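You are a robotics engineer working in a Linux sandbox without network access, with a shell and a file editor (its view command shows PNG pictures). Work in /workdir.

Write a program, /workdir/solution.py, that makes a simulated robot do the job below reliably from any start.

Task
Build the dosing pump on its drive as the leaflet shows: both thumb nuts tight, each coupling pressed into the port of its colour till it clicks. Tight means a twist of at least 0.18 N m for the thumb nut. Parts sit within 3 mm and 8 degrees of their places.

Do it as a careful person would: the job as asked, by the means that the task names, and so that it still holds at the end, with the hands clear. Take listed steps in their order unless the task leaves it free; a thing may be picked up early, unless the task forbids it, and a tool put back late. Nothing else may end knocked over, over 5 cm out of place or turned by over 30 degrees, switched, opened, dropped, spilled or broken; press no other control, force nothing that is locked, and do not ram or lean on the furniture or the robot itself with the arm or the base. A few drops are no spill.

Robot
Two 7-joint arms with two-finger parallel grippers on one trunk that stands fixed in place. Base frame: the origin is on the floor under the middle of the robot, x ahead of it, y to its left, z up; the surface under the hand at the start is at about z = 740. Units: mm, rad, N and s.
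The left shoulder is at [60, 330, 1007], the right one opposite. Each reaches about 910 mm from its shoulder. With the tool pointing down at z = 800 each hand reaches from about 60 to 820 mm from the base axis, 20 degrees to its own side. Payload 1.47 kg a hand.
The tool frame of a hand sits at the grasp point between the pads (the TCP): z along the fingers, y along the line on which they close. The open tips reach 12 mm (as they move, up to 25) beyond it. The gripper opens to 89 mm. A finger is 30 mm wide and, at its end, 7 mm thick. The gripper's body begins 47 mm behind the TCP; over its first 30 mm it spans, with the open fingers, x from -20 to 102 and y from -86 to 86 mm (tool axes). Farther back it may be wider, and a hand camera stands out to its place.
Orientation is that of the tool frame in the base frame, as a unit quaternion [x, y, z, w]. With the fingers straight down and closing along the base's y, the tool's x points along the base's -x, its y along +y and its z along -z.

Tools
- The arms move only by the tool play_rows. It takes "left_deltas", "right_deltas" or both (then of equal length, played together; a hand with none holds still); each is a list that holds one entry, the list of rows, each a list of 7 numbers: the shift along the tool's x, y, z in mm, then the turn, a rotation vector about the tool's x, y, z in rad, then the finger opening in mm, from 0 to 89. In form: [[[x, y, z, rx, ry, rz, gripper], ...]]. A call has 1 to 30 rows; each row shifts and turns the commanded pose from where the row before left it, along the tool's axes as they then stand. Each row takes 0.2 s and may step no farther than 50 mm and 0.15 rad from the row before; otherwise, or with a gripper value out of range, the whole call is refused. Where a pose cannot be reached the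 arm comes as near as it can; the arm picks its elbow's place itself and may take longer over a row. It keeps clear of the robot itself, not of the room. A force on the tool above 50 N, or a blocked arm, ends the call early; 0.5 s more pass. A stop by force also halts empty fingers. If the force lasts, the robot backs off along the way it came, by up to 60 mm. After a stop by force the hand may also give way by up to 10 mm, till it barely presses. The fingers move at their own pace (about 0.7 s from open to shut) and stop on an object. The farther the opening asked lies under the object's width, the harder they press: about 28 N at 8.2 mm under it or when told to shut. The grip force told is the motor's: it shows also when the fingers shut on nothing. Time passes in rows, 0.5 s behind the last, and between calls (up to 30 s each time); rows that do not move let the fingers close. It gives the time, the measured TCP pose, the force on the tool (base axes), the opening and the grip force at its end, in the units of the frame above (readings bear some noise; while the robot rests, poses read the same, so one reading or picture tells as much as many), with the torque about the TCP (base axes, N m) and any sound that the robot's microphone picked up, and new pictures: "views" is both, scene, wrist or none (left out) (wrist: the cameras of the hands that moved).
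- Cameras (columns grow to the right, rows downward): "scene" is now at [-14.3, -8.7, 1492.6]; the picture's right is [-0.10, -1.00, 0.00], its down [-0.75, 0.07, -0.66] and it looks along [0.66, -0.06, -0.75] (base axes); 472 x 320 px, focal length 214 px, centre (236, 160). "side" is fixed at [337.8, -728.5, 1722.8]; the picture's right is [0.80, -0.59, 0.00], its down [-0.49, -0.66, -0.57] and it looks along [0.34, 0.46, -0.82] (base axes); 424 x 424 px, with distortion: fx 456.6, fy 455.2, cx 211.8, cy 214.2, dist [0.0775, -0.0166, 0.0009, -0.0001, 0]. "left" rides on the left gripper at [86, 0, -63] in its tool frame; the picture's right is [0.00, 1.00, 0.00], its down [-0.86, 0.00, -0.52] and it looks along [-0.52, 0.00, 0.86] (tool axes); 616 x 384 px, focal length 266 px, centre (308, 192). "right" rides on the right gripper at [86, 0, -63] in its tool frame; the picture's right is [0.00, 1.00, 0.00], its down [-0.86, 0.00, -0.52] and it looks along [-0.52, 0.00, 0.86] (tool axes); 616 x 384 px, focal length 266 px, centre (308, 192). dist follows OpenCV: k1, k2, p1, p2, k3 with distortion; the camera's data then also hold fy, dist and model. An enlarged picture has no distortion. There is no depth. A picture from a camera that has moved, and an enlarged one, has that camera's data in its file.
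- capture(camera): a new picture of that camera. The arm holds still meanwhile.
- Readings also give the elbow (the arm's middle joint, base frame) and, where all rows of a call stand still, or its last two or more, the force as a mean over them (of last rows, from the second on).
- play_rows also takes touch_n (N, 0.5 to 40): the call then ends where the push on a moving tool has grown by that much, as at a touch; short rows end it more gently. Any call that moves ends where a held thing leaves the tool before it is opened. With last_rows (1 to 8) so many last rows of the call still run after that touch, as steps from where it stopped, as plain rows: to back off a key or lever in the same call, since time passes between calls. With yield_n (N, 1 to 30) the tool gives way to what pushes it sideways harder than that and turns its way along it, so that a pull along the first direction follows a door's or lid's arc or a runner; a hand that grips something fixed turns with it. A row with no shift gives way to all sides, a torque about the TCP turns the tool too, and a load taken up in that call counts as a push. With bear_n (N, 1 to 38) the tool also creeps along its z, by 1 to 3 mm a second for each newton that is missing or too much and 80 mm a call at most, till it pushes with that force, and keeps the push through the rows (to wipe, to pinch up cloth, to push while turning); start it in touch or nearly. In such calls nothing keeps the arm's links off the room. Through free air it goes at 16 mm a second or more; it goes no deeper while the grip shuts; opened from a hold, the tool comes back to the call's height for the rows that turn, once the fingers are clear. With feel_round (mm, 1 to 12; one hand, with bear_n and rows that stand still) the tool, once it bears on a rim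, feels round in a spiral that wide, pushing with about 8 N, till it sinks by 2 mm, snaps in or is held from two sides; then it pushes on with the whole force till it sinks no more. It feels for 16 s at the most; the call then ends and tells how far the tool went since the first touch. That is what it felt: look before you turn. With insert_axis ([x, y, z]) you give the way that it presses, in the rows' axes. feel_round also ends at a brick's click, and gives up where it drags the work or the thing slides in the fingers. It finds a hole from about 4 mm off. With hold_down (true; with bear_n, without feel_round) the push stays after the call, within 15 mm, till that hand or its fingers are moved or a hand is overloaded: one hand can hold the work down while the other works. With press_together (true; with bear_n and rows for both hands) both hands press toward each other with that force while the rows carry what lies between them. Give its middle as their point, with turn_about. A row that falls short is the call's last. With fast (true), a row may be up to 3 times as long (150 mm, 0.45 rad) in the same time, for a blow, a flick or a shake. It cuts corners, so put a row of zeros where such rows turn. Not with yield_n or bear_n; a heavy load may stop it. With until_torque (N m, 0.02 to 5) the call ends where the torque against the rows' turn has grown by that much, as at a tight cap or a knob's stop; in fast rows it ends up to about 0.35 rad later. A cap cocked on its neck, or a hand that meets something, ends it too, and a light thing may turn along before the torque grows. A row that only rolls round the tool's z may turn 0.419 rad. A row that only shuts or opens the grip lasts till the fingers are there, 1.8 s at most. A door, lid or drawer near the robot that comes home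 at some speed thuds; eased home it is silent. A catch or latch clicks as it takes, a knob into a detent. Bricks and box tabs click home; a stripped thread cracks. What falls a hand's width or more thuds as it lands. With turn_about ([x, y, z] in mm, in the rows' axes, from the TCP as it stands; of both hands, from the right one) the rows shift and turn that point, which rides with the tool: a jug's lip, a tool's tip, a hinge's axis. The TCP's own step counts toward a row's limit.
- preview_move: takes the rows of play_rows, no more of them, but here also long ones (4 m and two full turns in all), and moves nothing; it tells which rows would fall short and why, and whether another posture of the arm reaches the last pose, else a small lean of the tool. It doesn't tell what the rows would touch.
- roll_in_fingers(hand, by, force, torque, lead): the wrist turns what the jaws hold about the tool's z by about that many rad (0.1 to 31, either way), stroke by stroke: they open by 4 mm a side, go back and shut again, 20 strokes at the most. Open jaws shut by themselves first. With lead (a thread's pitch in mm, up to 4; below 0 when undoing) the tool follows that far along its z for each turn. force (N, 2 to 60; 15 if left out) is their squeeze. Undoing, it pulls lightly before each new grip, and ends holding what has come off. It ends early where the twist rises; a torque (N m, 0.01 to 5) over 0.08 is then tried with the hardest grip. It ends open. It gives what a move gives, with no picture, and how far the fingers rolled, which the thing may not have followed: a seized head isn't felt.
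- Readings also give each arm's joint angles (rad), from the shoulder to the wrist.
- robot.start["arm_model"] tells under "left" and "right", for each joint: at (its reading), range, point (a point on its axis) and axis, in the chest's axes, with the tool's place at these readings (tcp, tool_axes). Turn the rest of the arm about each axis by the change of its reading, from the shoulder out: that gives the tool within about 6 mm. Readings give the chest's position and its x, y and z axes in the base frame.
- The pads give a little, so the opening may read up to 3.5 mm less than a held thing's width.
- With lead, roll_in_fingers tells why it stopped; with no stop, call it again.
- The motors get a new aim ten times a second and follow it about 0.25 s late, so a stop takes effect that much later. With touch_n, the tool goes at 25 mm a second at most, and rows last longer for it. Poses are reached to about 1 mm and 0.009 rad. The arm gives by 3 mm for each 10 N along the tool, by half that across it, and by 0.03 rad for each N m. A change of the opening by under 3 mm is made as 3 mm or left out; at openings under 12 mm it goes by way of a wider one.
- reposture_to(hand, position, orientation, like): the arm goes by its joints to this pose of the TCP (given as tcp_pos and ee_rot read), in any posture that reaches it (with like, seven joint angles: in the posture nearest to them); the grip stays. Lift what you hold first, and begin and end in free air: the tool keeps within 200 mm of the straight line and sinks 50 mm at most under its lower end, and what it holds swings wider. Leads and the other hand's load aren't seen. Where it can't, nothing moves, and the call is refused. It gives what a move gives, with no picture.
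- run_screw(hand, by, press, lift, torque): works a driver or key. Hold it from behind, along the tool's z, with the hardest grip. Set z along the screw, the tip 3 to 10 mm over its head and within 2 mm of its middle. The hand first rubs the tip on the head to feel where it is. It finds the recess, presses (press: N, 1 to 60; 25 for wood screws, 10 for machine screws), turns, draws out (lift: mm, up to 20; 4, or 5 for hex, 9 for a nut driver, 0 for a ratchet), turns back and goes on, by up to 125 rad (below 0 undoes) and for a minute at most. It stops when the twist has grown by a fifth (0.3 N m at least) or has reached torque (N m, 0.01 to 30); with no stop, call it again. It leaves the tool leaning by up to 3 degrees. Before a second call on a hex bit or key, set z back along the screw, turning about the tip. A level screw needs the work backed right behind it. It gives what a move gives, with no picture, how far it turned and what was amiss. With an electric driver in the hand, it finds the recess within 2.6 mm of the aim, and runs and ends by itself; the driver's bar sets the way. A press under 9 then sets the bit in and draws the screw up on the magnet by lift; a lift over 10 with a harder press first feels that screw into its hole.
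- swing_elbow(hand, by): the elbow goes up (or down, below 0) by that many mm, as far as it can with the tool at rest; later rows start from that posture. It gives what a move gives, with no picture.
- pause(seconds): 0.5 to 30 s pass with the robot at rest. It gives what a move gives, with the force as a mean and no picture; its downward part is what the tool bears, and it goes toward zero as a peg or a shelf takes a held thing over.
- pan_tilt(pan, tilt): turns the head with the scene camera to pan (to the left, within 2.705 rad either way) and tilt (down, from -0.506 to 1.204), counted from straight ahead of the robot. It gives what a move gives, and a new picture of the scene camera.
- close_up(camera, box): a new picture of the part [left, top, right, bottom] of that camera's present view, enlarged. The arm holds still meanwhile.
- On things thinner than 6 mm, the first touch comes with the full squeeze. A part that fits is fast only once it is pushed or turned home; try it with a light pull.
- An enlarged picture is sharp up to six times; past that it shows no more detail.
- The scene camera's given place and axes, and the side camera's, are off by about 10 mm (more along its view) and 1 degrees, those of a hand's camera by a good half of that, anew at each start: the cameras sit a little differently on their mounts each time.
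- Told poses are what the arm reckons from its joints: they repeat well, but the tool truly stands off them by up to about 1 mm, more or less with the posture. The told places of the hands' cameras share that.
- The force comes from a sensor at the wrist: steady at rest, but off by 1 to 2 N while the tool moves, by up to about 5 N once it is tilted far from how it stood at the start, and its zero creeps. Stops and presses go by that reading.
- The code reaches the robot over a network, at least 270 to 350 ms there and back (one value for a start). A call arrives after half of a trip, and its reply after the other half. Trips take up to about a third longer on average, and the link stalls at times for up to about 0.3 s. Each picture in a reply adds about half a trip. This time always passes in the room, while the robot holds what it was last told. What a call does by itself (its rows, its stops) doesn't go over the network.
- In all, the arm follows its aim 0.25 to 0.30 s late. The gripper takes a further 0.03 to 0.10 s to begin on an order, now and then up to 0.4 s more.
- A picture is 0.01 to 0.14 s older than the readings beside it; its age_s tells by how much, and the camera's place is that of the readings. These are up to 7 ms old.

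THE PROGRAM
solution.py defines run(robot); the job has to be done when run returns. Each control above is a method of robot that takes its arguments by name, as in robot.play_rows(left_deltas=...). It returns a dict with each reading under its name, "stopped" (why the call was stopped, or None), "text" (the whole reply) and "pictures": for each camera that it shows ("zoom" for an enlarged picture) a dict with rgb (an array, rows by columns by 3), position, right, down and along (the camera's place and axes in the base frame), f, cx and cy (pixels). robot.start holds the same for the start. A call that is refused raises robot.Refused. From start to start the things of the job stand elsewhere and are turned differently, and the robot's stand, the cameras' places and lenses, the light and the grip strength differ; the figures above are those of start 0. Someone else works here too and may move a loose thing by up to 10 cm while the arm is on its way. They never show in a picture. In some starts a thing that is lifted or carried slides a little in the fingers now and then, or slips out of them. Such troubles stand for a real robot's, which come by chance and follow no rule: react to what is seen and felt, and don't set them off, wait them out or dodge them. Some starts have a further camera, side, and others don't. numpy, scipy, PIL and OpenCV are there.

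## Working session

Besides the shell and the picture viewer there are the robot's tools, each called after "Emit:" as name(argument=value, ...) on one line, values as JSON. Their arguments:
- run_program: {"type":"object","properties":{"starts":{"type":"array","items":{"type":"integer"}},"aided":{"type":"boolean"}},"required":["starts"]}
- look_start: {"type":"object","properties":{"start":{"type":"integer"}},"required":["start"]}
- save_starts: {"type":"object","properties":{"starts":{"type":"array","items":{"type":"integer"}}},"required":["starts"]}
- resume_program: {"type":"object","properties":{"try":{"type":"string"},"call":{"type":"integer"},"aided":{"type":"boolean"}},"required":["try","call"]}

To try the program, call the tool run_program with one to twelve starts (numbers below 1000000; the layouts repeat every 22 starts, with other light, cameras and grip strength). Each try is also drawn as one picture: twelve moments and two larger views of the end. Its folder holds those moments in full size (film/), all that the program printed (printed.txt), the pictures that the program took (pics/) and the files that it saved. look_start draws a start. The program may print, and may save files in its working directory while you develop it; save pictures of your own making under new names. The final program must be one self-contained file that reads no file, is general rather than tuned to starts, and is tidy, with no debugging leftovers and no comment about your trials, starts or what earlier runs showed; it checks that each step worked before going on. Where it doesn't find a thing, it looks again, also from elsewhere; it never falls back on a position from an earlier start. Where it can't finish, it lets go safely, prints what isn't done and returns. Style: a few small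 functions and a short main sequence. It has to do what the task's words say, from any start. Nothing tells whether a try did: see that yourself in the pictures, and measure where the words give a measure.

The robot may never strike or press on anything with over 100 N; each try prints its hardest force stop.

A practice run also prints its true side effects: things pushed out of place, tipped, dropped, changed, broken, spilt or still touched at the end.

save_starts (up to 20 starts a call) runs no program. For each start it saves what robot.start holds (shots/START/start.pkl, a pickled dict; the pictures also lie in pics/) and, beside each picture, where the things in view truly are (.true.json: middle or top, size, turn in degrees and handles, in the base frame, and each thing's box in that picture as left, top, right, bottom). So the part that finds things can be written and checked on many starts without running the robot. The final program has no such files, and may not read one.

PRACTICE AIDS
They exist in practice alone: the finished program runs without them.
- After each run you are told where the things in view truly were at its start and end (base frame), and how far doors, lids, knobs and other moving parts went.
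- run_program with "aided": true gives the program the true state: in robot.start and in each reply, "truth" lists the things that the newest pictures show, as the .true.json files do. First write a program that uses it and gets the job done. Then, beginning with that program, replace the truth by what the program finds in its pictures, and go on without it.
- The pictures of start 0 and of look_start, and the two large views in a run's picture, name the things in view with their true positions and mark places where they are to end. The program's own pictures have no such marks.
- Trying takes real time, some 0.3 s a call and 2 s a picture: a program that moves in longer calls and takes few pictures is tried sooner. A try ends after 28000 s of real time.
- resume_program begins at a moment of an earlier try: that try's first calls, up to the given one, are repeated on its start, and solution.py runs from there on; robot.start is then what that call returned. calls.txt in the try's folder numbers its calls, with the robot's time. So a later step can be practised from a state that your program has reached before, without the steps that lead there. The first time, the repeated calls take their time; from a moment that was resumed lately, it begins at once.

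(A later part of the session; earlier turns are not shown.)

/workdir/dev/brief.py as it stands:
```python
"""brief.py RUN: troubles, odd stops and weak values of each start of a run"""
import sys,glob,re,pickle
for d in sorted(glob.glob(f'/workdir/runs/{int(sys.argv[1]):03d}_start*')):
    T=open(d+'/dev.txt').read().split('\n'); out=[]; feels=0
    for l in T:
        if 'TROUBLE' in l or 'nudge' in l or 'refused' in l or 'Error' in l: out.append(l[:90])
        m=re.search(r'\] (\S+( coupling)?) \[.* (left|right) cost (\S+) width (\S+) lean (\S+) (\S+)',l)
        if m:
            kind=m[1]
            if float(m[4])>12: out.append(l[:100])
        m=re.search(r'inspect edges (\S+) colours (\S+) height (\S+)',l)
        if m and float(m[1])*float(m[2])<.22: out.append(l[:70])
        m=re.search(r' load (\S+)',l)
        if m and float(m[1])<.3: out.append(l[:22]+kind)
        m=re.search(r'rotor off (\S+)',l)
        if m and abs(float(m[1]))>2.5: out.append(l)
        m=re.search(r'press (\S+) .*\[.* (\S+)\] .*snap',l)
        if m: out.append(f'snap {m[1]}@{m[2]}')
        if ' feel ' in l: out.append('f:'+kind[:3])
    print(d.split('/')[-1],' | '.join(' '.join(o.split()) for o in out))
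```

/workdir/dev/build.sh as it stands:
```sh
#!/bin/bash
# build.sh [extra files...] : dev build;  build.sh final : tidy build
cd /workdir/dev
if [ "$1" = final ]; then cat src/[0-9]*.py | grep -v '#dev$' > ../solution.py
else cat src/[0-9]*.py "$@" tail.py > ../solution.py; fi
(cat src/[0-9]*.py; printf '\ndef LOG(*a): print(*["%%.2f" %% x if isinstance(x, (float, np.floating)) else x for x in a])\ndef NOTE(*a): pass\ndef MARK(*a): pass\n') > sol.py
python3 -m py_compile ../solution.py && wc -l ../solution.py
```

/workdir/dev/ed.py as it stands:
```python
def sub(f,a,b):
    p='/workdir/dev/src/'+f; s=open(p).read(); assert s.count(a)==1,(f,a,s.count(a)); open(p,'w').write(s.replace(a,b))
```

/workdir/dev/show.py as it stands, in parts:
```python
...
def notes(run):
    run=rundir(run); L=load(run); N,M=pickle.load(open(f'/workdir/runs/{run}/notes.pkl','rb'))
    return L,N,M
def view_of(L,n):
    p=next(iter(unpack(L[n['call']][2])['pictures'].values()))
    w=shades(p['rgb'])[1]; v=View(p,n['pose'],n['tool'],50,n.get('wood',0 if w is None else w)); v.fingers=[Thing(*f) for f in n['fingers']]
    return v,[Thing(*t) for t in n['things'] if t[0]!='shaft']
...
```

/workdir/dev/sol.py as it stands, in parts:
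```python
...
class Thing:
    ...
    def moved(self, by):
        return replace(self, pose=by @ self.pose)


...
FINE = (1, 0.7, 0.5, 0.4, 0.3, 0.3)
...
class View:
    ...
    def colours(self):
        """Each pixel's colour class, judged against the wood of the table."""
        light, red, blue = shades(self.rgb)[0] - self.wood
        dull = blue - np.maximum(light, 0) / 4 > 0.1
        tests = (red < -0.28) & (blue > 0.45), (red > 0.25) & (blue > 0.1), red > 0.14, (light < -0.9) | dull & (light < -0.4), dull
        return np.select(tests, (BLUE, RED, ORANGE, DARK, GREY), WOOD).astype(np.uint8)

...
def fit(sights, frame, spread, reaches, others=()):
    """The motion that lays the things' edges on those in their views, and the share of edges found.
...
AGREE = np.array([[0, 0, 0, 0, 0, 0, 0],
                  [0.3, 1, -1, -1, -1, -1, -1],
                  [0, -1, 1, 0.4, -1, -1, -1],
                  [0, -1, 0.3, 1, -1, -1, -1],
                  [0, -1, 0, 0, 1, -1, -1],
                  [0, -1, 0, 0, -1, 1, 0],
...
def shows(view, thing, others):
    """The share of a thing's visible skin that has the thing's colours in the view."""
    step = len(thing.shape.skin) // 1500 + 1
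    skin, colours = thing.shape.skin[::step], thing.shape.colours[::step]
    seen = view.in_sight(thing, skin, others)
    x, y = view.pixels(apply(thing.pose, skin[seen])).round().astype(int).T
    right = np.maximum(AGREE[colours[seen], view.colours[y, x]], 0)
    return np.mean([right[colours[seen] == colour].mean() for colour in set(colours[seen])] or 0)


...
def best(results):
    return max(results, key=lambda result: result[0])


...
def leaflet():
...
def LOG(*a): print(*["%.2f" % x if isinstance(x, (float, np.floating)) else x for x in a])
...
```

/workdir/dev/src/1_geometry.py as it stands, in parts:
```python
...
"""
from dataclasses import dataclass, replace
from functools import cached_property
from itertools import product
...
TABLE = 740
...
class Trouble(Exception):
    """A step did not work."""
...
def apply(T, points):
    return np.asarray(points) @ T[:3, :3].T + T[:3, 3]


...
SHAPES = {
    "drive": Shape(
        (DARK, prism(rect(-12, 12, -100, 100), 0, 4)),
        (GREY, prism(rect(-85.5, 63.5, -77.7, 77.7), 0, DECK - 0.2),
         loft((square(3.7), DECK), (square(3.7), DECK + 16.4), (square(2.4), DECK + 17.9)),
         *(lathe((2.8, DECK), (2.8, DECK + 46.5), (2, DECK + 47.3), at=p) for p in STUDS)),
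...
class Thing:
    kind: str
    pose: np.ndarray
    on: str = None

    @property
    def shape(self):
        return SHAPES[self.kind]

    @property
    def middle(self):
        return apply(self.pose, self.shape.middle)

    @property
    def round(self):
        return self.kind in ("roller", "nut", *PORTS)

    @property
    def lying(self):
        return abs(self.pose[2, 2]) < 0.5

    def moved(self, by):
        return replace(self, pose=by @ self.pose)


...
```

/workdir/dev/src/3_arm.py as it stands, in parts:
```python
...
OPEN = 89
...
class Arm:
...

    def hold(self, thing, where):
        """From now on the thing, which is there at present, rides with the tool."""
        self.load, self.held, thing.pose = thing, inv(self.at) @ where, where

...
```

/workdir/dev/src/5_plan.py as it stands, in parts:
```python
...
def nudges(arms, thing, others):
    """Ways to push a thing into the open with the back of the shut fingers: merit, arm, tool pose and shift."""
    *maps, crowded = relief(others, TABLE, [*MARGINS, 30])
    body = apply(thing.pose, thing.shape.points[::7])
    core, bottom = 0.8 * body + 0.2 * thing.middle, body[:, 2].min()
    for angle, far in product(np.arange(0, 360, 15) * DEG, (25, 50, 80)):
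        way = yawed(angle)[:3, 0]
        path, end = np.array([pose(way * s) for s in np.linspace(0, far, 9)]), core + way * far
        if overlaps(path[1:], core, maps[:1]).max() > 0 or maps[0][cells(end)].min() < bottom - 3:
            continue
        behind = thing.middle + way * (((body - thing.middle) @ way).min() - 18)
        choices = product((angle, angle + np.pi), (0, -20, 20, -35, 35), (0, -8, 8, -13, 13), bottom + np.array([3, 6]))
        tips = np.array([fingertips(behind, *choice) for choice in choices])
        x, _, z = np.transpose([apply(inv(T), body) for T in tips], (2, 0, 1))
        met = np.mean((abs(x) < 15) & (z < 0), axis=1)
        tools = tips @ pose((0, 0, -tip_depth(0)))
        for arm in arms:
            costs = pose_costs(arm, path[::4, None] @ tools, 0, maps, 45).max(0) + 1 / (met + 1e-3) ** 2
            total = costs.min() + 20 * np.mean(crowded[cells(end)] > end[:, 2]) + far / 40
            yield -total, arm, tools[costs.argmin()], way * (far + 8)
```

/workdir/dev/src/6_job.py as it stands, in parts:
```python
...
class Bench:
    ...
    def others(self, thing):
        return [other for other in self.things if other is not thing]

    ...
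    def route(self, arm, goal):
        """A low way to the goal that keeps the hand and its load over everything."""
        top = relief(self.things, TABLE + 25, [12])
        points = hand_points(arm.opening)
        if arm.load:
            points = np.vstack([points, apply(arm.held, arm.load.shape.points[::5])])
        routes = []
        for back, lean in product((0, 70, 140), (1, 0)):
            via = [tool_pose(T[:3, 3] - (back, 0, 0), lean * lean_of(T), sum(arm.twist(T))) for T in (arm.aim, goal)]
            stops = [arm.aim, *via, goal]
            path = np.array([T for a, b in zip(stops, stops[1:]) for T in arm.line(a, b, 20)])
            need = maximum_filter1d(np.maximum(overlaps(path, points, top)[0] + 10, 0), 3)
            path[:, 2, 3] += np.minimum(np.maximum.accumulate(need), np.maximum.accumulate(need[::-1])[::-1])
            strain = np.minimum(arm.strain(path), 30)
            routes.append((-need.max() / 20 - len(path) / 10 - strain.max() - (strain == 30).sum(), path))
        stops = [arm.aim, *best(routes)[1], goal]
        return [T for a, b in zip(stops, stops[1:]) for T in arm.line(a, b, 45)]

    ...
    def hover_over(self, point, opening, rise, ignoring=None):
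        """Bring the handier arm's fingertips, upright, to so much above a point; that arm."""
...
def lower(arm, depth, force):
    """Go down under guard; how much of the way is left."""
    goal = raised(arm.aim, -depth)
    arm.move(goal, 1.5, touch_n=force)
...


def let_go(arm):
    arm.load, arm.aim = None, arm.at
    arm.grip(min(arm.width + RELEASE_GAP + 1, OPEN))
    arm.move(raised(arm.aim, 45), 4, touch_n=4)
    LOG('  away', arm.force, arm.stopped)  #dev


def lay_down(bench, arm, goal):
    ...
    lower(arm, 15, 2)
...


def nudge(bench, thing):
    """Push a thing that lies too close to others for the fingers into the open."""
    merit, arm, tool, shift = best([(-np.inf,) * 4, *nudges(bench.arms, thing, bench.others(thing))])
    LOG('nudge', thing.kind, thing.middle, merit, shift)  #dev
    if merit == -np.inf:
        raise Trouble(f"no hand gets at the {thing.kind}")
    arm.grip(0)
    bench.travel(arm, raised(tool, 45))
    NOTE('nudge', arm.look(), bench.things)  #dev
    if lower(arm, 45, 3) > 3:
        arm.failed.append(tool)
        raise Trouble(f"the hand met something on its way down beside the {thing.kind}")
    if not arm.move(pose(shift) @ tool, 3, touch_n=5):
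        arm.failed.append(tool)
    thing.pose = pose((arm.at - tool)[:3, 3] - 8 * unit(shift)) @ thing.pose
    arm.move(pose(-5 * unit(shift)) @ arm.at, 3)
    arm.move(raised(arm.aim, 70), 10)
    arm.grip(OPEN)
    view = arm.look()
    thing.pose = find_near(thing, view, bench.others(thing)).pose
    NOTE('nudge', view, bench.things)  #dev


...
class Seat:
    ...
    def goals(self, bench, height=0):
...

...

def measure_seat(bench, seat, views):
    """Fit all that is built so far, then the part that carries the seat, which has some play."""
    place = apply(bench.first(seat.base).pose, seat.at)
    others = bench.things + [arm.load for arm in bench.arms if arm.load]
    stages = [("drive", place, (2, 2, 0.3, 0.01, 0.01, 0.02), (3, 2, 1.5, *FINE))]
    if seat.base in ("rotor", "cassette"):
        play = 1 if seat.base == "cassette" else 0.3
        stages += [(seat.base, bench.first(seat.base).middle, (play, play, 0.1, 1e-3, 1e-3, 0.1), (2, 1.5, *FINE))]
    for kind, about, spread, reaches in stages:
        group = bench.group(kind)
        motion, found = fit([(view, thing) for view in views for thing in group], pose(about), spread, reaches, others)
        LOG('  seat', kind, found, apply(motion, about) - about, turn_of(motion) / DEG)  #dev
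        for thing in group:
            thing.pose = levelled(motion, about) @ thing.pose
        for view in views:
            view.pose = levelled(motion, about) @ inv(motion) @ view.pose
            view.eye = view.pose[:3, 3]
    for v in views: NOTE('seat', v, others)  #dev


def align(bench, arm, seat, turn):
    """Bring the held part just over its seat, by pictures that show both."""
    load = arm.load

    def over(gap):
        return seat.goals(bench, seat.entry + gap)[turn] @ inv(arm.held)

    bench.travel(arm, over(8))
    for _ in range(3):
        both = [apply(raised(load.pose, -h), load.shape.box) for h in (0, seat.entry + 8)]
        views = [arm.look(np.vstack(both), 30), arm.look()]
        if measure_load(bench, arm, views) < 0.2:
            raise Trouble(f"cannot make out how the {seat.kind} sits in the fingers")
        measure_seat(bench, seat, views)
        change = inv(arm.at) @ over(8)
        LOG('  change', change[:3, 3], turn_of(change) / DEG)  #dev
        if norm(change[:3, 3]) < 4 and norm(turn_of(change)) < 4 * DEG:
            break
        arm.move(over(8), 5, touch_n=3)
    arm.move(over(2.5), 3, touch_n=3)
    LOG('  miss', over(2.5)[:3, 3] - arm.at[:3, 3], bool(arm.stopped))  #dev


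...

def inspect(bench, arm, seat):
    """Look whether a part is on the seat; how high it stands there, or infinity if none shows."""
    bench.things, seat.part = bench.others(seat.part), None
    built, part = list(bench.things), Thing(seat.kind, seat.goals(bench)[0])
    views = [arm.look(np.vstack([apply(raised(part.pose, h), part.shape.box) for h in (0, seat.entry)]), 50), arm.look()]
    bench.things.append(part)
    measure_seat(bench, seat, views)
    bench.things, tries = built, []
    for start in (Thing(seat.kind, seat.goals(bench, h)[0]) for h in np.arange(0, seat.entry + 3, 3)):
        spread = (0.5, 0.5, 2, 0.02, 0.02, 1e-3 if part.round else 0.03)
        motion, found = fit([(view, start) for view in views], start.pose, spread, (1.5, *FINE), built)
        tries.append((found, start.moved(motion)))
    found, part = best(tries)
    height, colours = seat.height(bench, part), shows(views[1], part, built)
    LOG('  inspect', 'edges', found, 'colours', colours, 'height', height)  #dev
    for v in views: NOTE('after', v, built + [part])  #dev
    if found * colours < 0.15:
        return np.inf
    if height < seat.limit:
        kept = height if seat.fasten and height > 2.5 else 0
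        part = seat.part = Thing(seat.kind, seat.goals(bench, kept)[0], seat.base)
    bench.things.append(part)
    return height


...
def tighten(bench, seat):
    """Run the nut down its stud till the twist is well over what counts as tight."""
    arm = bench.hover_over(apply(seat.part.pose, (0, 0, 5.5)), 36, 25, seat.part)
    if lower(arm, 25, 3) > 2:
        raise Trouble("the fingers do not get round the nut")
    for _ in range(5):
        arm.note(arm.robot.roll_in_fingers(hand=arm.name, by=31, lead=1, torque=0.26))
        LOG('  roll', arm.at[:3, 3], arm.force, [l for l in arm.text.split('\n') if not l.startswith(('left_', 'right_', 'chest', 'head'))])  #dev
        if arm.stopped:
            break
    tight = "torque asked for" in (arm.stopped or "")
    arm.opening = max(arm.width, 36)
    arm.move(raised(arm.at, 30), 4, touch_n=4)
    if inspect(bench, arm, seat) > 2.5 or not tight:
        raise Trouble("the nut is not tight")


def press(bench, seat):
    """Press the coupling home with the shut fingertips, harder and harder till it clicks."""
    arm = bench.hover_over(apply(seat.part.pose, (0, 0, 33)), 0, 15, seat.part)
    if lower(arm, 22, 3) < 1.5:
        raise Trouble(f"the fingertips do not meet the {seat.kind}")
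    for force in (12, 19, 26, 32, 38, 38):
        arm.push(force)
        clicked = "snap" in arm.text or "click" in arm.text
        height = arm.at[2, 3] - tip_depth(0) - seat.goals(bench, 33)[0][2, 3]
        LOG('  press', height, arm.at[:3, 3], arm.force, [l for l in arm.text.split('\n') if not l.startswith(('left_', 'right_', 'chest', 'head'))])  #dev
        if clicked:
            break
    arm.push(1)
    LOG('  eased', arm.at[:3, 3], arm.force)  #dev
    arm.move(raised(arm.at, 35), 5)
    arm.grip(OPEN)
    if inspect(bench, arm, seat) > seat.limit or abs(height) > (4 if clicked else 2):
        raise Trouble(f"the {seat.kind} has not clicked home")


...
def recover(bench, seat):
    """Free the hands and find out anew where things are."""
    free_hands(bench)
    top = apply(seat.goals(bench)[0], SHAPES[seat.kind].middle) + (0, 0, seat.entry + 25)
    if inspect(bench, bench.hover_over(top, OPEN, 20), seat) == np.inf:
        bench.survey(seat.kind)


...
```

```bash
cd /workdir/dev; cat ed.py; cat > /tmp/e1.py <<'EOF'
from ed import sub
sub('1_geometry.py', '''from dataclasses import dataclass, replace
''', '''from contextlib import suppress
from dataclasses import dataclass, replace
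''')
sub('3_arm.py', '''    def hold(self, thing, where):''', '''    @property
    def upright(self):
        return self.at[2, 2] < -0.7

    def hold(self, thing, where):''')
sub('6_job.py', '''    """Bring the held part just over its seat, by pictures that show both."""''',
 '''    """Bring the held part just over its seat, by pictures that show both; a level hand sees the seat too flat."""''')
sub('6_job.py', '''        measure_seat(bench, seat, views)
        change = inv(arm.at) @ over(8)''', '''        if arm.upright:
            measure_seat(bench, seat, views)
        change = inv(arm.at) @ over(8)''')
sub('6_job.py', '''def inspect(bench, arm, seat):
    """Look whether a part is on the seat; how high it stands there, or infinity if none shows."""
''', '''def inspect(bench, seat, arm=None):
    """Look from above whether a part is on the seat; how high it stands there, or infinity if none shows."""
    if not arm or not arm.upright:
        middle = apply(seat.goals(bench, seat.entry)[0], SHAPES[seat.kind].middle)
        arm = bench.hover_over(middle + (0, 0, 25), OPEN, 20)
''')
sub('6_job.py', '''    let_go(arm)
    if inspect(bench, arm, seat) >= seat.limit:''', '''    seat.part = part
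    bench.things.append(part)
    let_go(arm)
    if inspect(bench, seat, arm) >= seat.limit:''')
sub('6_job.py', 'if inspect(bench, arm, seat) > 2.5 or not tight', 'if inspect(bench, seat, arm) > 2.5 or not tight')
sub('6_job.py', 'if inspect(bench, arm, seat) > seat.limit or', 'if inspect(bench, seat, arm) > seat.limit or')
sub('6_job.py', '''    top = apply(seat.goals(bench)[0], SHAPES[seat.kind].middle) + (0, 0, seat.entry + 25)
    if inspect(bench, bench.hover_over(top, OPEN, 20), seat) == np.inf:''', '''    if inspect(bench, seat) == np.inf:''')
sub('6_job.py', '''        if arm.load:
            try:
                lay_down(bench, arm, arm.origin)
            except Trouble:
                lower(arm, arm.at[2, 3] - TABLE, 2) if arm.load else None
''', '''        with suppress(Trouble):
            if arm.load:
                lay_down(bench, arm, arm.origin)
        with suppress(Trouble):
            if arm.load:
                lower(arm, arm.at[2, 3] - TABLE, 2)
''')
sub('6_job.py', '''    merit, arm, tool, shift = best([(-np.inf,) * 4, *nudges(bench.arms, thing, bench.others(thing))])
    LOG('nudge', thing.kind, thing.middle, merit, shift)  #dev
    if merit == -np.inf:
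        raise Trouble(f"no hand gets at the {thing.kind}")
''', '''    ways = list(nudges(bench.arms, thing, bench.others(thing)))
    if not ways:
        raise Trouble(f"no hand gets at the {thing.kind}")
    _, arm, tool, shift = best(ways)
    LOG('nudge', thing.kind, thing.middle, _, shift)  #dev
''')
sub('5_plan.py', '''            yield -total, arm, tools[costs.argmin()], way * (far + 8)''', '''            if np.isfinite(total):
                yield -total, arm, tools[costs.argmin()], way * (far + 8)''')
EOF
PYTHONPATH=. python3 /tmp/e1.py && ./build.sh && grep -n "inspect(" src/*.py
```

```text
def sub(f,a,b):
    p='/workdir/dev/src/'+f; s=open(p).read(); assert s.count(a)==1,(f,a,s.count(a)); open(p,'w').write(s.replace(a,b))
1455 ../solution.py
src/6_job.py:374:def inspect(bench, seat, arm=None):
src/6_job.py:431:    if inspect(bench, seat, arm) >= seat.limit:
src/6_job.py:448:    if inspect(bench, seat, arm) > 2.5 or not tight:
src/6_job.py:468:    if inspect(bench, seat, arm) > seat.limit or abs(height) > (4 if clicked else 2):
src/6_job.py:491:    if inspect(bench, seat) == np.inf:
```

Emit:
run_program(starts=[19])

```text
start 19: the program ran to its end; ended at 1164 s after 335 calls; force stops 0; side effects: none; picture: runs/031_start19/film.png
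truly, at the start (base frame, mm): pump rotor middle [437.0, -51.0, 753.0], turned -103.0 degrees; pump roller middle [703.0, -41.0, 748.0], turned 121.0 degrees; pump roller middle [396.0, 245.0, 748.0], turned -11.0 degrees; pump roller middle [545.0, 208.0, 748.0], turned 142.0 degrees; pump roller middle [790.0, -32.0, 748.0], turned 0.0 degrees; rotor plate middle [580.0, 70.0, 750.0], turned 161.0 degrees; pump housing middle [510.0, -298.0, 753.0], turned -157.0 degrees; tube cassette middle [689.0, -540.0, 752.0], turned -66.0 degrees; pump cover middle [696.0, -343.0, 750.0], turned -105.0 degrees; thumb nut middle [836.0, 210.0, 749.0], turned -117.0 degrees; thumb nut middle [736.0, 289.0, 749.0], turned 176.0 degrees; inlet coupling middle [757.0, 214.0, 748.0], turned -72.0 degrees; outlet coupling middle [661.0, 109.0, 748.0], turned 0.0 degrees; coupling holder middle [720.0, 170.0, 751.0], turned -90.0 degrees
truly, at the end (base frame, mm): pump rotor middle [610.0, -110.0, 808.0], turned -89.0 degrees; pump roller middle [594.0, -126.0, 807.0], turned 16.0 degrees; pump roller middle [626.0, -94.0, 807.0], turned -43.0 degrees; pump roller middle [593.0, -94.0, 807.0], turned 126.0 degrees; pump roller middle [626.0, -126.0, 807.0], turned -29.0 degrees; rotor plate middle [610.0, -110.0, 826.0], turned -179.0 degrees; pump housing middle [615.0, -111.0, 808.0], turned -90.0 degrees; tube cassette middle [594.0, -109.0, 807.0], turned -90.0 degrees; pump cover middle [615.0, -109.0, 832.0], turned -90.0 degrees; thumb nut middle [610.0, -168.0, 835.0], turned -145.0 degrees; thumb nut middle [610.0, -52.0, 835.0], turned 144.0 degrees; inlet coupling middle [550.0, -80.0, 828.0], turned -91.0 degrees; outlet coupling middle [550.0, -139.0, 828.0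], turned -150.0 degrees; coupling holder middle [720.0, 170.0, 751.0], turned -90.0 degrees
outlet coupling, try 1: the outlet coupling does not sit in its place
calls 336 cpu 106
```

```bash
cd /workdir; python3 dev/brief.py 031; awk '/coupling/ {p=1} p' runs/031_start19/dev.txt | grep -v '  find' | cut -c1-260 | tail -60
```

```text
031_start19 f:rot | f:rol | [136] rotor off -6.57 | f:cov | f:inl | snap -0.77@32.4 | f:out | [312] inspect edges 0.29 colours 0.45 height 6.34 | [312] TROUBLE the outlet coupling does not sit in its place | snap -0.01@32.6
[247] inlet coupling [755.42 214.64 747.33] left cost 7.89 width 46.80 lean 10.00 relay
[251]   seen 1.12 [755.88 214.08 747.39] [ 0.46 -0.56  0.07]
[253]   grip 46.80 46.80 [ 0.   0.6 -0.2]
[255]   load 0.50 [1.24 0.14 0.13] [-0.23  0.64  0.  ] [0.5  0.42 0.48 0.47 0.43 0.49 0.49]
[258]   lower 15 left 2.64 [-0.5  0.7  0. ] True
[260]   away [-0.4  0.9 -0.4] None
[260] inlet coupling [ 480.   -264.76  748.3 ] left cost 2.96 width 16.80 lean 15.00 direct
[262]   seen -0.12 [ 479.95 -263.16  748.26] [-0.05  1.6  -0.04]
[262] inlet coupling [ 480.41 -255.67  748.29] left cost 2.76 width 16.80 lean 15.00 direct
[264]   seen 1.40 [ 480.38 -255.68  748.21] [-0.03 -0.01 -0.07]
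[266]   grip 16.70 16.80 [ 0.1  0.2 -0.2]
[268]   load 0.51 [ 0.46  0.05 -0.34] [ 0.62  0.46 -0.  ] [0.49 0.5  0.51 0.4  0.51 0.51 0.34]
[272]   load 0.53 [ 0.17 -0.43  0.24] [ 0.14 -0.06 -0.  ] [0.53 0.53 0.53 0.51 0.53 0.53 0.51]
[272]   change [-0.88  0.98 -0.21] [ 0.21  0.15 -0.19]
[273]   miss [0.62 0.87 1.2 ] False
[274]   lower 14.29 left 13.03 [ 2.1 -2.7 -0.6] True
[274]   seated 14.99 [ 0.97  0.86  0.18  1.52 -1.45  1.52 -0.76]
[275]   feel 7.06 [ 2.4 -3.  -0.1] ['t: 1012.9', "left joints allow a turn about the tool's z of: [2.269, -3.665]", 'the left tool went since the first touch: [0.1, -1.3, -9.3]', 'stopped in row 3 (left hand): it sank and bears again, or is held from two sides
[276]   lower 6.06 left 6.06 [ 2.2 -3.  -0.1] True
[278]   away [ 2.5 -2.9 -1.4] None
[282]   seat drive 0.39 [-0.43 -0.39  0.05] [ 0.98 -0.74 -0.56]
[282]   seat cassette 0.60 [-0.33  0.24 -0.05] [-0.03 -0.02  0.34]
[282]   inspect edges 0.31 colours 0.92 height 5.66
[285]   lower 22 left 7.57 [0.1 0.6 0.2] True
[286]   press 6.23 [550.2 -79.7 882.2] [-1.4  2.4 12.2] ['t: 1040.5', "left joints allow a turn about the tool's z of: [3.316, -3.316]"]
[287]   press 5.23 [550.3 -79.8 881.2] [-1.4  2.2 19.9] ['t: 1043.8', "left joints allow a turn about the tool's z of: [3.316, -3.316]"]
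[288]   press 4.13 [550.7 -79.3 880.1] [-0.7  1.1 26.1] ['t: 1047.0', "left joints allow a turn about the tool's z of: [3.491, -3.316]"]
[289]   press -0.77 [550.8 -78.3 875.2] [ 0.1  2.1 32.4] ['t: 1050.2', "left joints allow a turn about the tool's z of: [3.491, -3.316]", 'heard: snap']
[290]   eased [546.7 -75.  876.1] [-0.5  0.2  0. ]
[294]   seat drive 0.45 [-0.26  0.94 -0.73] [ 0.5  -0.35  0.14]
[294]   seat cassette 0.66 [-0.02  0.17  0.05] [-0.02  0.04  0.24]
[294]   inspect edges 0.36 colours 0.96 height 1.26
[294] outlet coupling [659.47 109.6  747.45] left cost 4.87 width 16.80 lean 0.00 direct
[296]   seen 1.50 [659.53 109.16 747.33] [ 0.06 -0.44 -0.12]
[298]   grip 16.70 16.80 [-0.2  0.6 -0.4]
[300]   load 0.47 [ 0.39 -0.07  1.31] [ 0.06 -0.26  0.  ] [0.47 0.43 0.46 0.44 0.44 0.46 0.42]
[303]   load 0.53 [-0.37 -0.38 -1.74] [-0.05 -0.62  0.  ] [0.51 0.52 0.53 0.52 0.52 0.53 0.52]
[303]   change [ 2.47  0.12 -0.75] [-0.05  0.59  0.1 ]
[304]   miss [-0.19  0.13  1.47] False
[305]   lower 14.10 left 10.73 [ 2.4 -3.8 -0.9] True
[305]   seated 12.94 [ 1.36  1.24 -0.35  1.08 -1.19  1.52  2.27]
[306]   feel 4.87 [ 2.3 -3.4 -0.4] ['t: 1091.0', "left joints allow a turn about the tool's z of: [5.236, -0.873]", 'the left tool went since the first touch: [2.3, -1.1, -8.9]', 'stopped in row 3 (left hand): it sank and bears again, or is held from two sides
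[308]   away [ 2.7 -3.6 -1.4] None
[312]   seat drive 0.32 [ 0.06  0.48 -0.45] [-0.06 -0.55 -0.15]
[312]   seat cassette 0.51 [ 1.06 -0.68  0.19] [0.05 0.09 0.25]
[312]   inspect edges 0.29 colours 0.45 height 6.34
[312] TROUBLE the outlet coupling does not sit in its place
[315]   away [-0.1  0.7 -0.8] None
[320]   seat drive 0.42 [-0.16 -0.02 -0.12] [ 0.25 -0.43 -0.03]
[320]   seat cassette 0.54 [ 0.15 -0.24  0.06] [ 0.01  0.06 -0.1 ]
[320]   inspect edges 0.30 colours 0.90 height 6.84
[323]   lower 22 left 7.28 [-0.4  0.8  0.1] True
[324]   press 6.69 [ 551.4 -140.2  881.9] [-0.8  1.6 12.4] ['t: 1133.0', "left joints allow a turn about the tool's z of: [3.316, -3.142]"]
[325]   press 5.69 [ 550.8 -139.7  880.9] [-0.2  0.5 17.9] ['t: 1136.2', "left joints allow a turn about the tool's z of: [3.316, -3.142]"]
[326]   press 4.79 [ 550.8 -139.7  880. ] [-0.6  1.2 25.8] ['t: 1139.5', "left joints allow a turn about the tool's z of: [3.316, -3.142]"]
[327]   press -0.01 [ 551.4 -139.2  875.2] [-0.3  2.2 32.6] ['t: 1142.8', "left joints allow a turn about the tool's z of: [3.316, -3.142]", 'heard: snap']
[328]   eased [ 548.8 -135.6  876. ] [0.5 0.6 1.8]
[332]   seat drive 0.36 [ 0.17 -0.57  0.25] [ 0.34 -0.13  0.29]
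[332]   seat cassette 0.61 [-1.28  0.87 -0.  ] [-0.02  0.04 -0.56]
[332]   inspect edges 0.39 colours 0.95 height 1.77
```

```bash
cd /workdir; python3 dev/show.py 031_start19 312,311,320,319,282,281 3 0.8
```

```text
12
```

View /tmp/s.png

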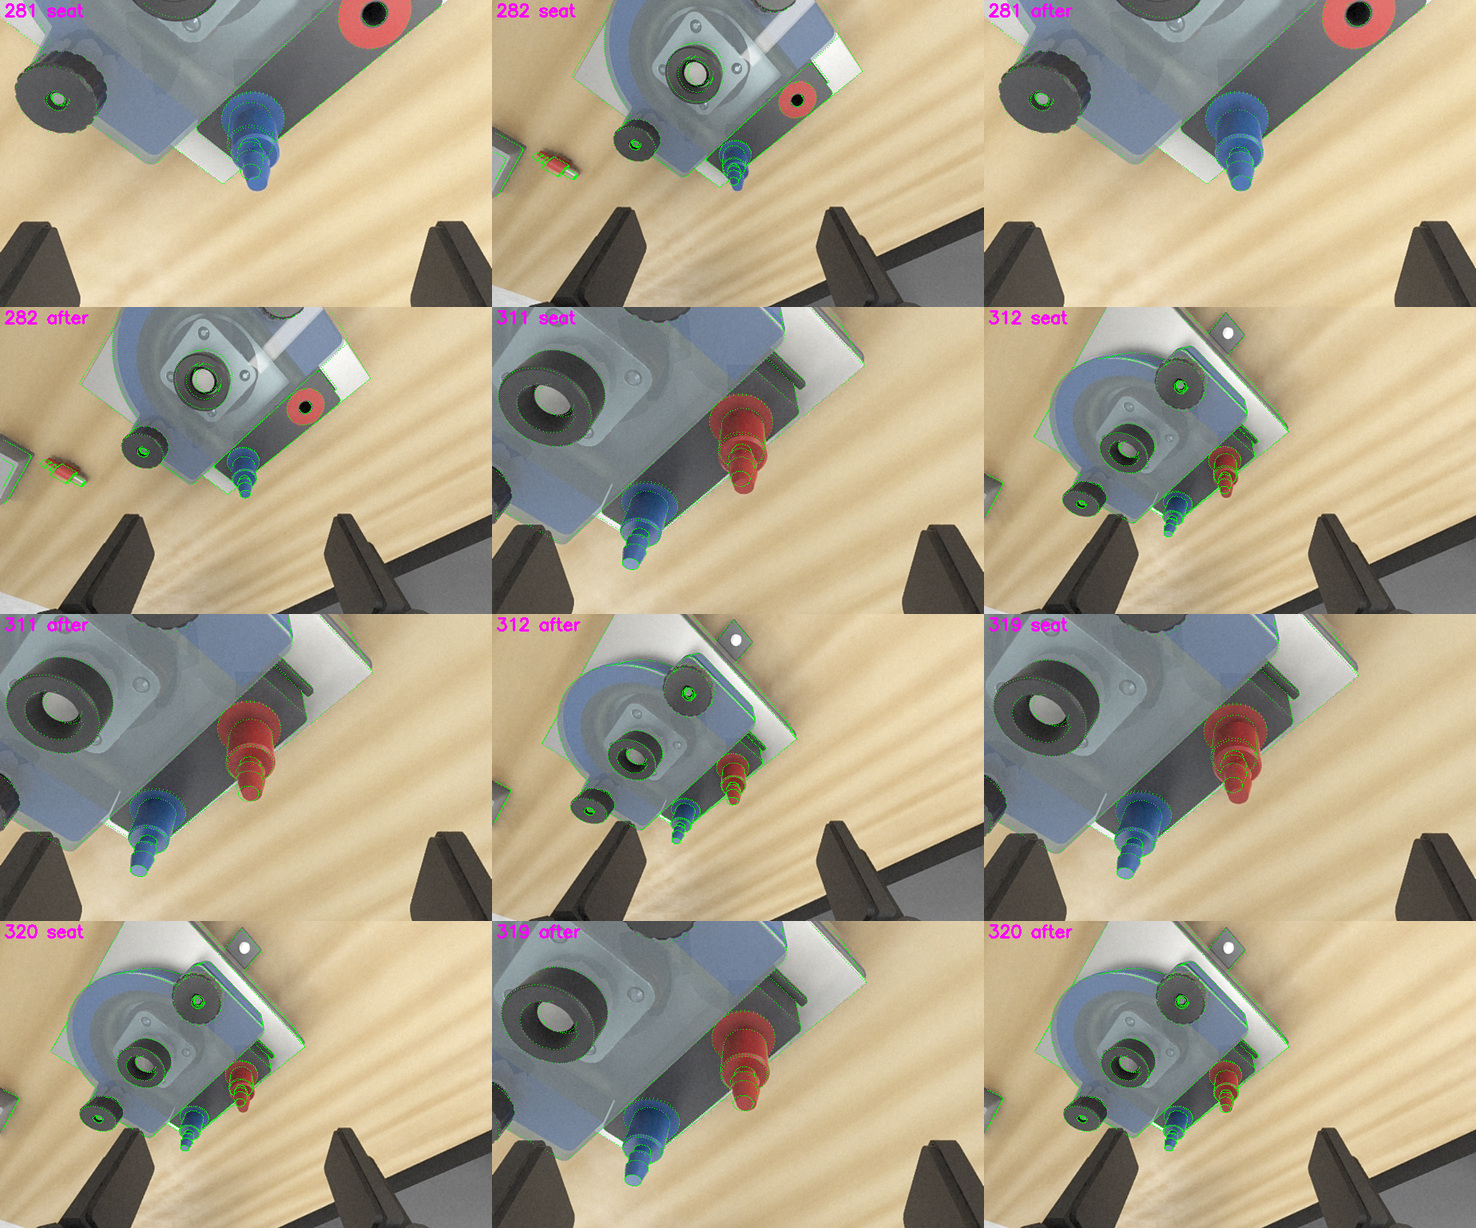

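```bash
cd /workdir/dev; cat t_inspect.py; cat show.py | head -40; cat brief.py
```

```text
import sys; sys.path.insert(0,'/workdir/dev')
from show import *
import sol
sol.LOG=lambda *a:None
class B(Bench):
    def __init__(s,things): s.things=things; s.arms=[]
def shows2(view, thing, others):
    step = len(thing.shape.skin) // 1500 + 1
    skin, colours = thing.shape.skin[::step], thing.shape.colours[::step]
    seen = view.in_sight(thing, skin, others)
    x, y = view.pixels(apply(thing.pose, skin[seen])).round().astype(int).T
    right = np.maximum(AGREE[colours[seen], view.colours[y, x]],0)
    return np.mean([right[colours[seen] == colour].mean() for colour in set(colours[seen])] or 0)
def judge(b,seat,views,built):
    tries=[]; part=Thing(seat.kind, seat.goals(b)[0])
    for start in (Thing(seat.kind, seat.goals(b, h)[0]) for h in np.arange(0, seat.entry + 3, 3)):
        spread = (0.5, 0.5, 2, 0.02, 0.02, 1e-3 if part.round else 0.03)
        motion, found = fit([(view, start) for view in views], start.pose, spread, (1.5, *FINE), built)
        tries.append((found, start.moved(motion)))
    found, part = best(tries)
    return f"{found:.2f}/{shows2(views[-1],part,built):.2f}/{seat.height(b,part):.0f}"
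STEPS=leaflet()
for run in sys.argv[1:]:
    L,N,M=notes(run); A=[n for n in N if n['tag']=='after']; P=[];Q=[];done=set()
    for n in A:
        v,things=view_of(L,n); b=B(things); k=sum(1 for t in things if t.on and t.kind not in('drive','leaflet','shaft'))-1
        if k<0 or k in done: continue
        done.add(k)
        seat=STEPS[k]; g=seat.goals(b)[0]
        part=min((t for t in things if t.kind==seat.kind and t.on),key=lambda t:norm(t.pose[:2,3]-g[:2,3]))
        measure_seat(b,seat,[v]); P.append(f"{seat.kind[:3]} "+judge(b,seat,[v],b.others(part)))
        if k<12: Q.append(f"{STEPS[k+1].kind[:3]} "+judge(b,STEPS[k+1],[v],things))
    print(run,'+',' '.join(P),'\n     -',' '.join(Q),flush=True)
"""show.py run sel [cols] [scale]: overlays of noted views; sel = call numbers / tags, comma separated, or a-b"""
import sys; sys.path.insert(0,'/workdir/dev')
from off import *
from sol import *
def rundir(r):
    r=str(r)
    if '_' not in r: r=f'{int(r):03d}_*'
    else: a,b=r.split('_'); r=f'{int(a):03d}_start{b.replace("start","")}'
    return sorted(glob.glob(f'/workdir/runs/{r}'))[0].split('/')[-1]
def notes(run):
    run=rundir(run); L=load(run); N,M=pickle.load(open(f'/workdir/runs/{run}/notes.pkl','rb'))
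    return L,N,M
def view_of(L,n):
    p=next(iter(unpack(L[n['call']][2])['pictures'].values()))
    w=shades(p['rgb'])[1]; v=View(p,n['pose'],n['tool'],50,n.get('wood',0 if w is None else w)); v.fingers=[Thing(*f) for f in n['fingers']]
    return v,[Thing(*t) for t in n['things'] if t[0]!='shaft']
def chosen(sel,n):
    for s in sel.split(','):
        if s==n['tag'] or s==str(n['call']): return True
        if '-' in s and int(s.split('-')[0])<=n['call']<=int(s.split('-')[1]): return True
if __name__=='__main__':
    L,N,M=notes(sys.argv[1]); ims=[]
    s=float(sys.argv[4]) if len(sys.argv)>4 else 1
    for n in N:
        if chosen(sys.argv[2],n):
            v,things=view_of(L,n)
            im=overlay(v,[t for t in things if norm(t.middle-v.eye)<450 or n['tag']=='survey'],max(1,int(s)),gamma=0.75)
            cv2.putText(im,f"{n['call']} {n['tag']}",(5,20),0,.7,(255,0,255),2); ims.append(im)
    sheet(ims,'/tmp/s.png',int(sys.argv[3]) if len(sys.argv)>3 else 3,min(s,1)); print(len(ims))
"""brief.py RUN: troubles, odd stops and weak values of each start of a run"""
import sys,glob,re,pickle
for d in sorted(glob.glob(f'/workdir/runs/{int(sys.argv[1]):03d}_start*')):
    T=open(d+'/dev.txt').read().split('\n'); out=[]; feels=0
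    for l in T:
        if 'TROUBLE' in l or 'nudge' in l or 'refused' in l or 'Error' in l: out.append(l[:90])
        m=re.search(r'\] (\S+( coupling)?) \[.* (left|right) cost (\S+) width (\S+) lean (\S+) (\S+)',l)
        if m:
            kind=m[1]
            if float(m[4])>12: out.append(l[:100])
        m=re.search(r'inspect edges (\S+) colours (\S+) height (\S+)',l)
        if m and float(m[1])*float(m[2])<.22: out.append(l[:70])
        m=re.search(r' load (\S+)',l)
        if m and float(m[1])<.3: out.append(l[:22]+kind)
        m=re.search(r'rotor off (\S+)',l)
        if m and abs(float(m[1]))>2.5: out.append(l)
        m=re.search(r'press (\S+) .*\[.* (\S+)\] .*snap',l)
        if m: out.append(f'snap {m[1]}@{m[2]}')
        if ' feel ' in l: out.append('f:'+kind[:3])
    print(d.split('/')[-1],' | '.join(' '.join(o.split()) for o in out))
```

```bash
cd /workdir/dev; cat > /tmp/e2.py <<'EOF'
from ed import sub
sub('4_find.py', '''    right = np.maximum(AGREE[colours[seen], view.colours[y, x]], 0)
    return np.mean([right[colours[seen] == colour].mean() for colour in set(colours[seen])] or 0)
''', '''    weight = np.bincount(colours[seen])[colours[seen]] ** -0.5
    return np.maximum(AGREE[colours[seen], view.colours[y, x]], 0) @ weight / (weight.sum() + 1e-9)
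''')
EOF
PYTHONPATH=. python3 /tmp/e2.py && ./build.sh
cat > t_inspect2.py <<'EOF'
import sys; sys.path.insert(0,'/workdir/dev')
from show import *
import sol
sol.LOG=lambda *a:None
class B(Bench):
    def __init__(s,things): s.things=things; s.arms=[]
def judge(b,seat,views,built):
    tries=[]; part=Thing(seat.kind, seat.goals(b)[0])
    for start in (Thing(seat.kind, seat.goals(b, h)[0]) for h in np.arange(0, seat.entry + 3, 3)):
        spread = (0.5, 0.5, 2, 0.02, 0.02, 1e-3 if part.round else 0.03)
        motion, found = fit([(view, start) for view in views], start.pose, spread, (1.5, *FINE), built)
        tries.append((found, start.moved(motion)))
    found, part = best(tries)
    c=shows(views[-1],part,built)
    return f"{found*c:.2f}({c:.2f})"
STEPS=leaflet()
for run in sys.argv[1:]:
    L,N,M=notes(run); A=[n for n in N if n['tag']=='after']; P=[];Q=[]
    for n0,n in zip(A[::2],A[1::2]):
        v0,_=view_of(L,n0); v,things=view_of(L,n); part=things[-1]; built=things[:-1]; b=B(things)
        k=sum(1 for t in built if t.on and t.kind not in('drive','leaflet'))
        seat=STEPS[k]
        P.append(f"{seat.kind[:3]} "+judge(b,seat,[v0,v],built))
        if k<12: Q.append(f"{STEPS[k+1].kind[:3]} "+judge(b,STEPS[k+1],[v],things))
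    print(run,'+',' '.join(P),'\n     -',' '.join(Q),flush=True)
EOF
export OMP_NUM_THREADS=1; (python3 t_inspect2.py 31_19 29_13 29_3 > /tmp/a.txt 2>&1 &  python3 t_inspect2.py 29_17 29_18 28_16 > /tmp/b.txt 2>&1; wait); cat /tmp/a.txt /tmp/b.txt
```

```text
1455 ../solution.py
31_19 + rot 0.51(0.98) rol 0.59(1.00) rol 0.55(0.95) rol 0.63(0.99) rol 0.62(0.99) pla 0.35(0.81) hou 0.52(0.74) cas 0.51(0.83) cov 0.26(0.57) nut 0.53(0.94) nut 0.58(0.97) nut 0.44(1.00) nut 0.58(0.98) inl 0.28(0.92) inl 0.35(0.96) out 0.25(0.85) out 0.27(0.90) out 0.37(0.95) 
     - rol 0.00(0.00) rol 0.00(0.00) rol 0.00(0.00) rol 0.00(0.00) pla 0.06(0.25) hou 0.00(0.03) cas 0.09(0.33) cov 0.05(0.32) nut 0.01(0.22) nut 0.00(0.03) nut 0.01(0.14) inl 0.03(0.12) inl 0.01(0.12) out 0.04(0.38) out 0.09(0.78)
29_13 + rot 0.63(0.98) rol 0.65(1.00) rol 0.55(0.96) rol 0.57(0.92) rol 0.02(0.18) rol 0.57(0.98) rol 0.66(1.00) pla 0.45(0.89) hou 0.54(0.74) cas 0.61(0.83) cov 0.34(0.61) nut 0.57(1.00) nut 0.49(0.97) nut 0.48(1.00) nut 0.58(1.00) inl 0.40(0.64) inl 0.39(0.94) out 0.38(0.98) out 0.40(0.91) 
     - rol 0.00(0.00) rol 0.00(0.00) rol 0.00(0.00) rol 0.00(0.01) pla 0.05(0.26) pla 0.06(0.25) pla 0.06(0.24) hou 0.00(0.00) cas 0.04(0.23) cov 0.06(0.32) nut 0.09(0.50) nut 0.00(0.01) nut 0.00(0.01) inl 0.11(0.11) inl 0.05(0.13) out 0.01(0.21) out 0.03(0.27)
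29_3 + rot 0.57(0.98) rol 0.66(1.00) rol 0.56(0.97) rol 0.66(1.00) rol 0.63(0.99) pla 0.42(0.80) hou 0.00(0.00) hou 0.57(0.75) cas 0.50(0.75) cov 0.30(0.53) nut 0.56(0.94) nut 0.51(0.97) nut 0.49(1.00) nut 0.48(1.00) inl 0.02(0.24) inl 0.03(0.28) inl 0.03(0.30) inl 0.03(0.30) inl 0.03(0.29) inl 0.03(0.29) inl 0.03(0.30) 
     - rol 0.00(0.00) rol 0.01(0.03) rol 0.00(0.00) rol 0.00(0.00) pla 0.07(0.31) hou 0.00(0.00) cas 0.04(0.31) cas 0.05(0.36) cov 0.08(0.35) nut 0.05(0.19) nut 0.00(0.05) nut 0.00(0.06) inl 0.02(0.09) inl 0.05(0.18) out 0.05(0.42) out 0.03(0.32) out 0.03(0.31) out 0.03(0.32) out 0.03(0.32) out 0.03(0.32) out 0.03(0.36)
29_17 + rot 0.52(0.96) rol 0.51(0.99) rol 0.51(0.94) rol 0.58(1.00) rol 0.45(0.93) rol 0.00(0.01) rol 0.00(0.00) rol 0.00(0.01) rol 0.00(0.00) rol 0.52(0.96) pla 0.42(0.85) hou 0.47(0.69) cas 0.51(0.78) cov 0.31(0.59) nut 0.51(0.93) nut 0.56(0.98) nut 0.51(0.97) nut 0.53(1.00) inl 0.28(0.69) inl 0.31(0.94) out 0.37(0.74) out 0.31(0.95) 
     - rol 0.00(0.00) rol 0.00(0.00) rol 0.00(0.00) rol 0.00(0.00) rol 0.00(0.00) pla 0.05(0.27) pla 0.05(0.26) pla 0.05(0.30) pla 0.05(0.30) pla 0.03(0.18) hou 0.00(0.00) cas 0.05(0.25) cov 0.08(0.36) nut 0.03(0.21) nut 0.01(0.15) nut 0.00(0.10) inl 0.01(0.11) inl 0.01(0.04) out 0.00(0.02) out 0.11(0.84)
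29_18 + rot 0.54(0.96) rol 0.64(1.00) rol 0.53(0.92) rol 0.60(1.00) rol 0.00(0.04) rol 0.57(0.99) rol 0.62(1.00) pla 0.43(0.85) hou 0.49(0.69) cas 0.59(0.83) cov 0.31(0.60) nut 0.54(0.93) nut 0.55(0.97) nut 0.55(0.97) nut 0.53(1.00) inl 0.22(0.68) inl 0.34(0.95) out 0.38(0.76) out 0.37(0.95) 
     - rol 0.00(0.00) rol 0.00(0.00) rol 0.00(0.00) rol 0.00(0.00) pla 0.05(0.34) pla 0.07(0.30) pla 0.05(0.25) hou 0.00(0.00) cas 0.06(0.31) cov 0.04(0.30) nut 0.02(0.16) nut 0.01(0.15) nut 0.00(0.12) inl 0.03(0.39) inl 0.03(0.08) out 0.00(0.00) out 0.04(0.34)
28_16 + rot 0.48(0.96) rol 0.46(0.99) rol 0.48(0.90) rol 0.43(0.92) rol 0.66(1.00) pla 0.52(0.89) hou 0.50(0.71) cas 0.49(0.81) cov 0.31(0.60) nut 0.51(1.00) nut 0.42(0.95) nut 0.47(1.00) nut 0.48(0.99) inl 0.39(0.99) inl 0.34(0.93) out 0.00(0.00) out 0.35(0.94) out 0.39(0.95) 
     - rol 0.00(0.00) rol 0.00(0.00) rol 0.00(0.00) rol 0.00(0.00) pla 0.08(0.36) hou 0.00(0.00) cas 0.07(0.43) cov 0.05(0.36) nut 0.02(0.28) nut 0.02(0.18) nut 0.00(0.00) inl 0.02(0.12) inl 0.00(0.02) out 0.00(0.00) out 0.11(0.86)
```

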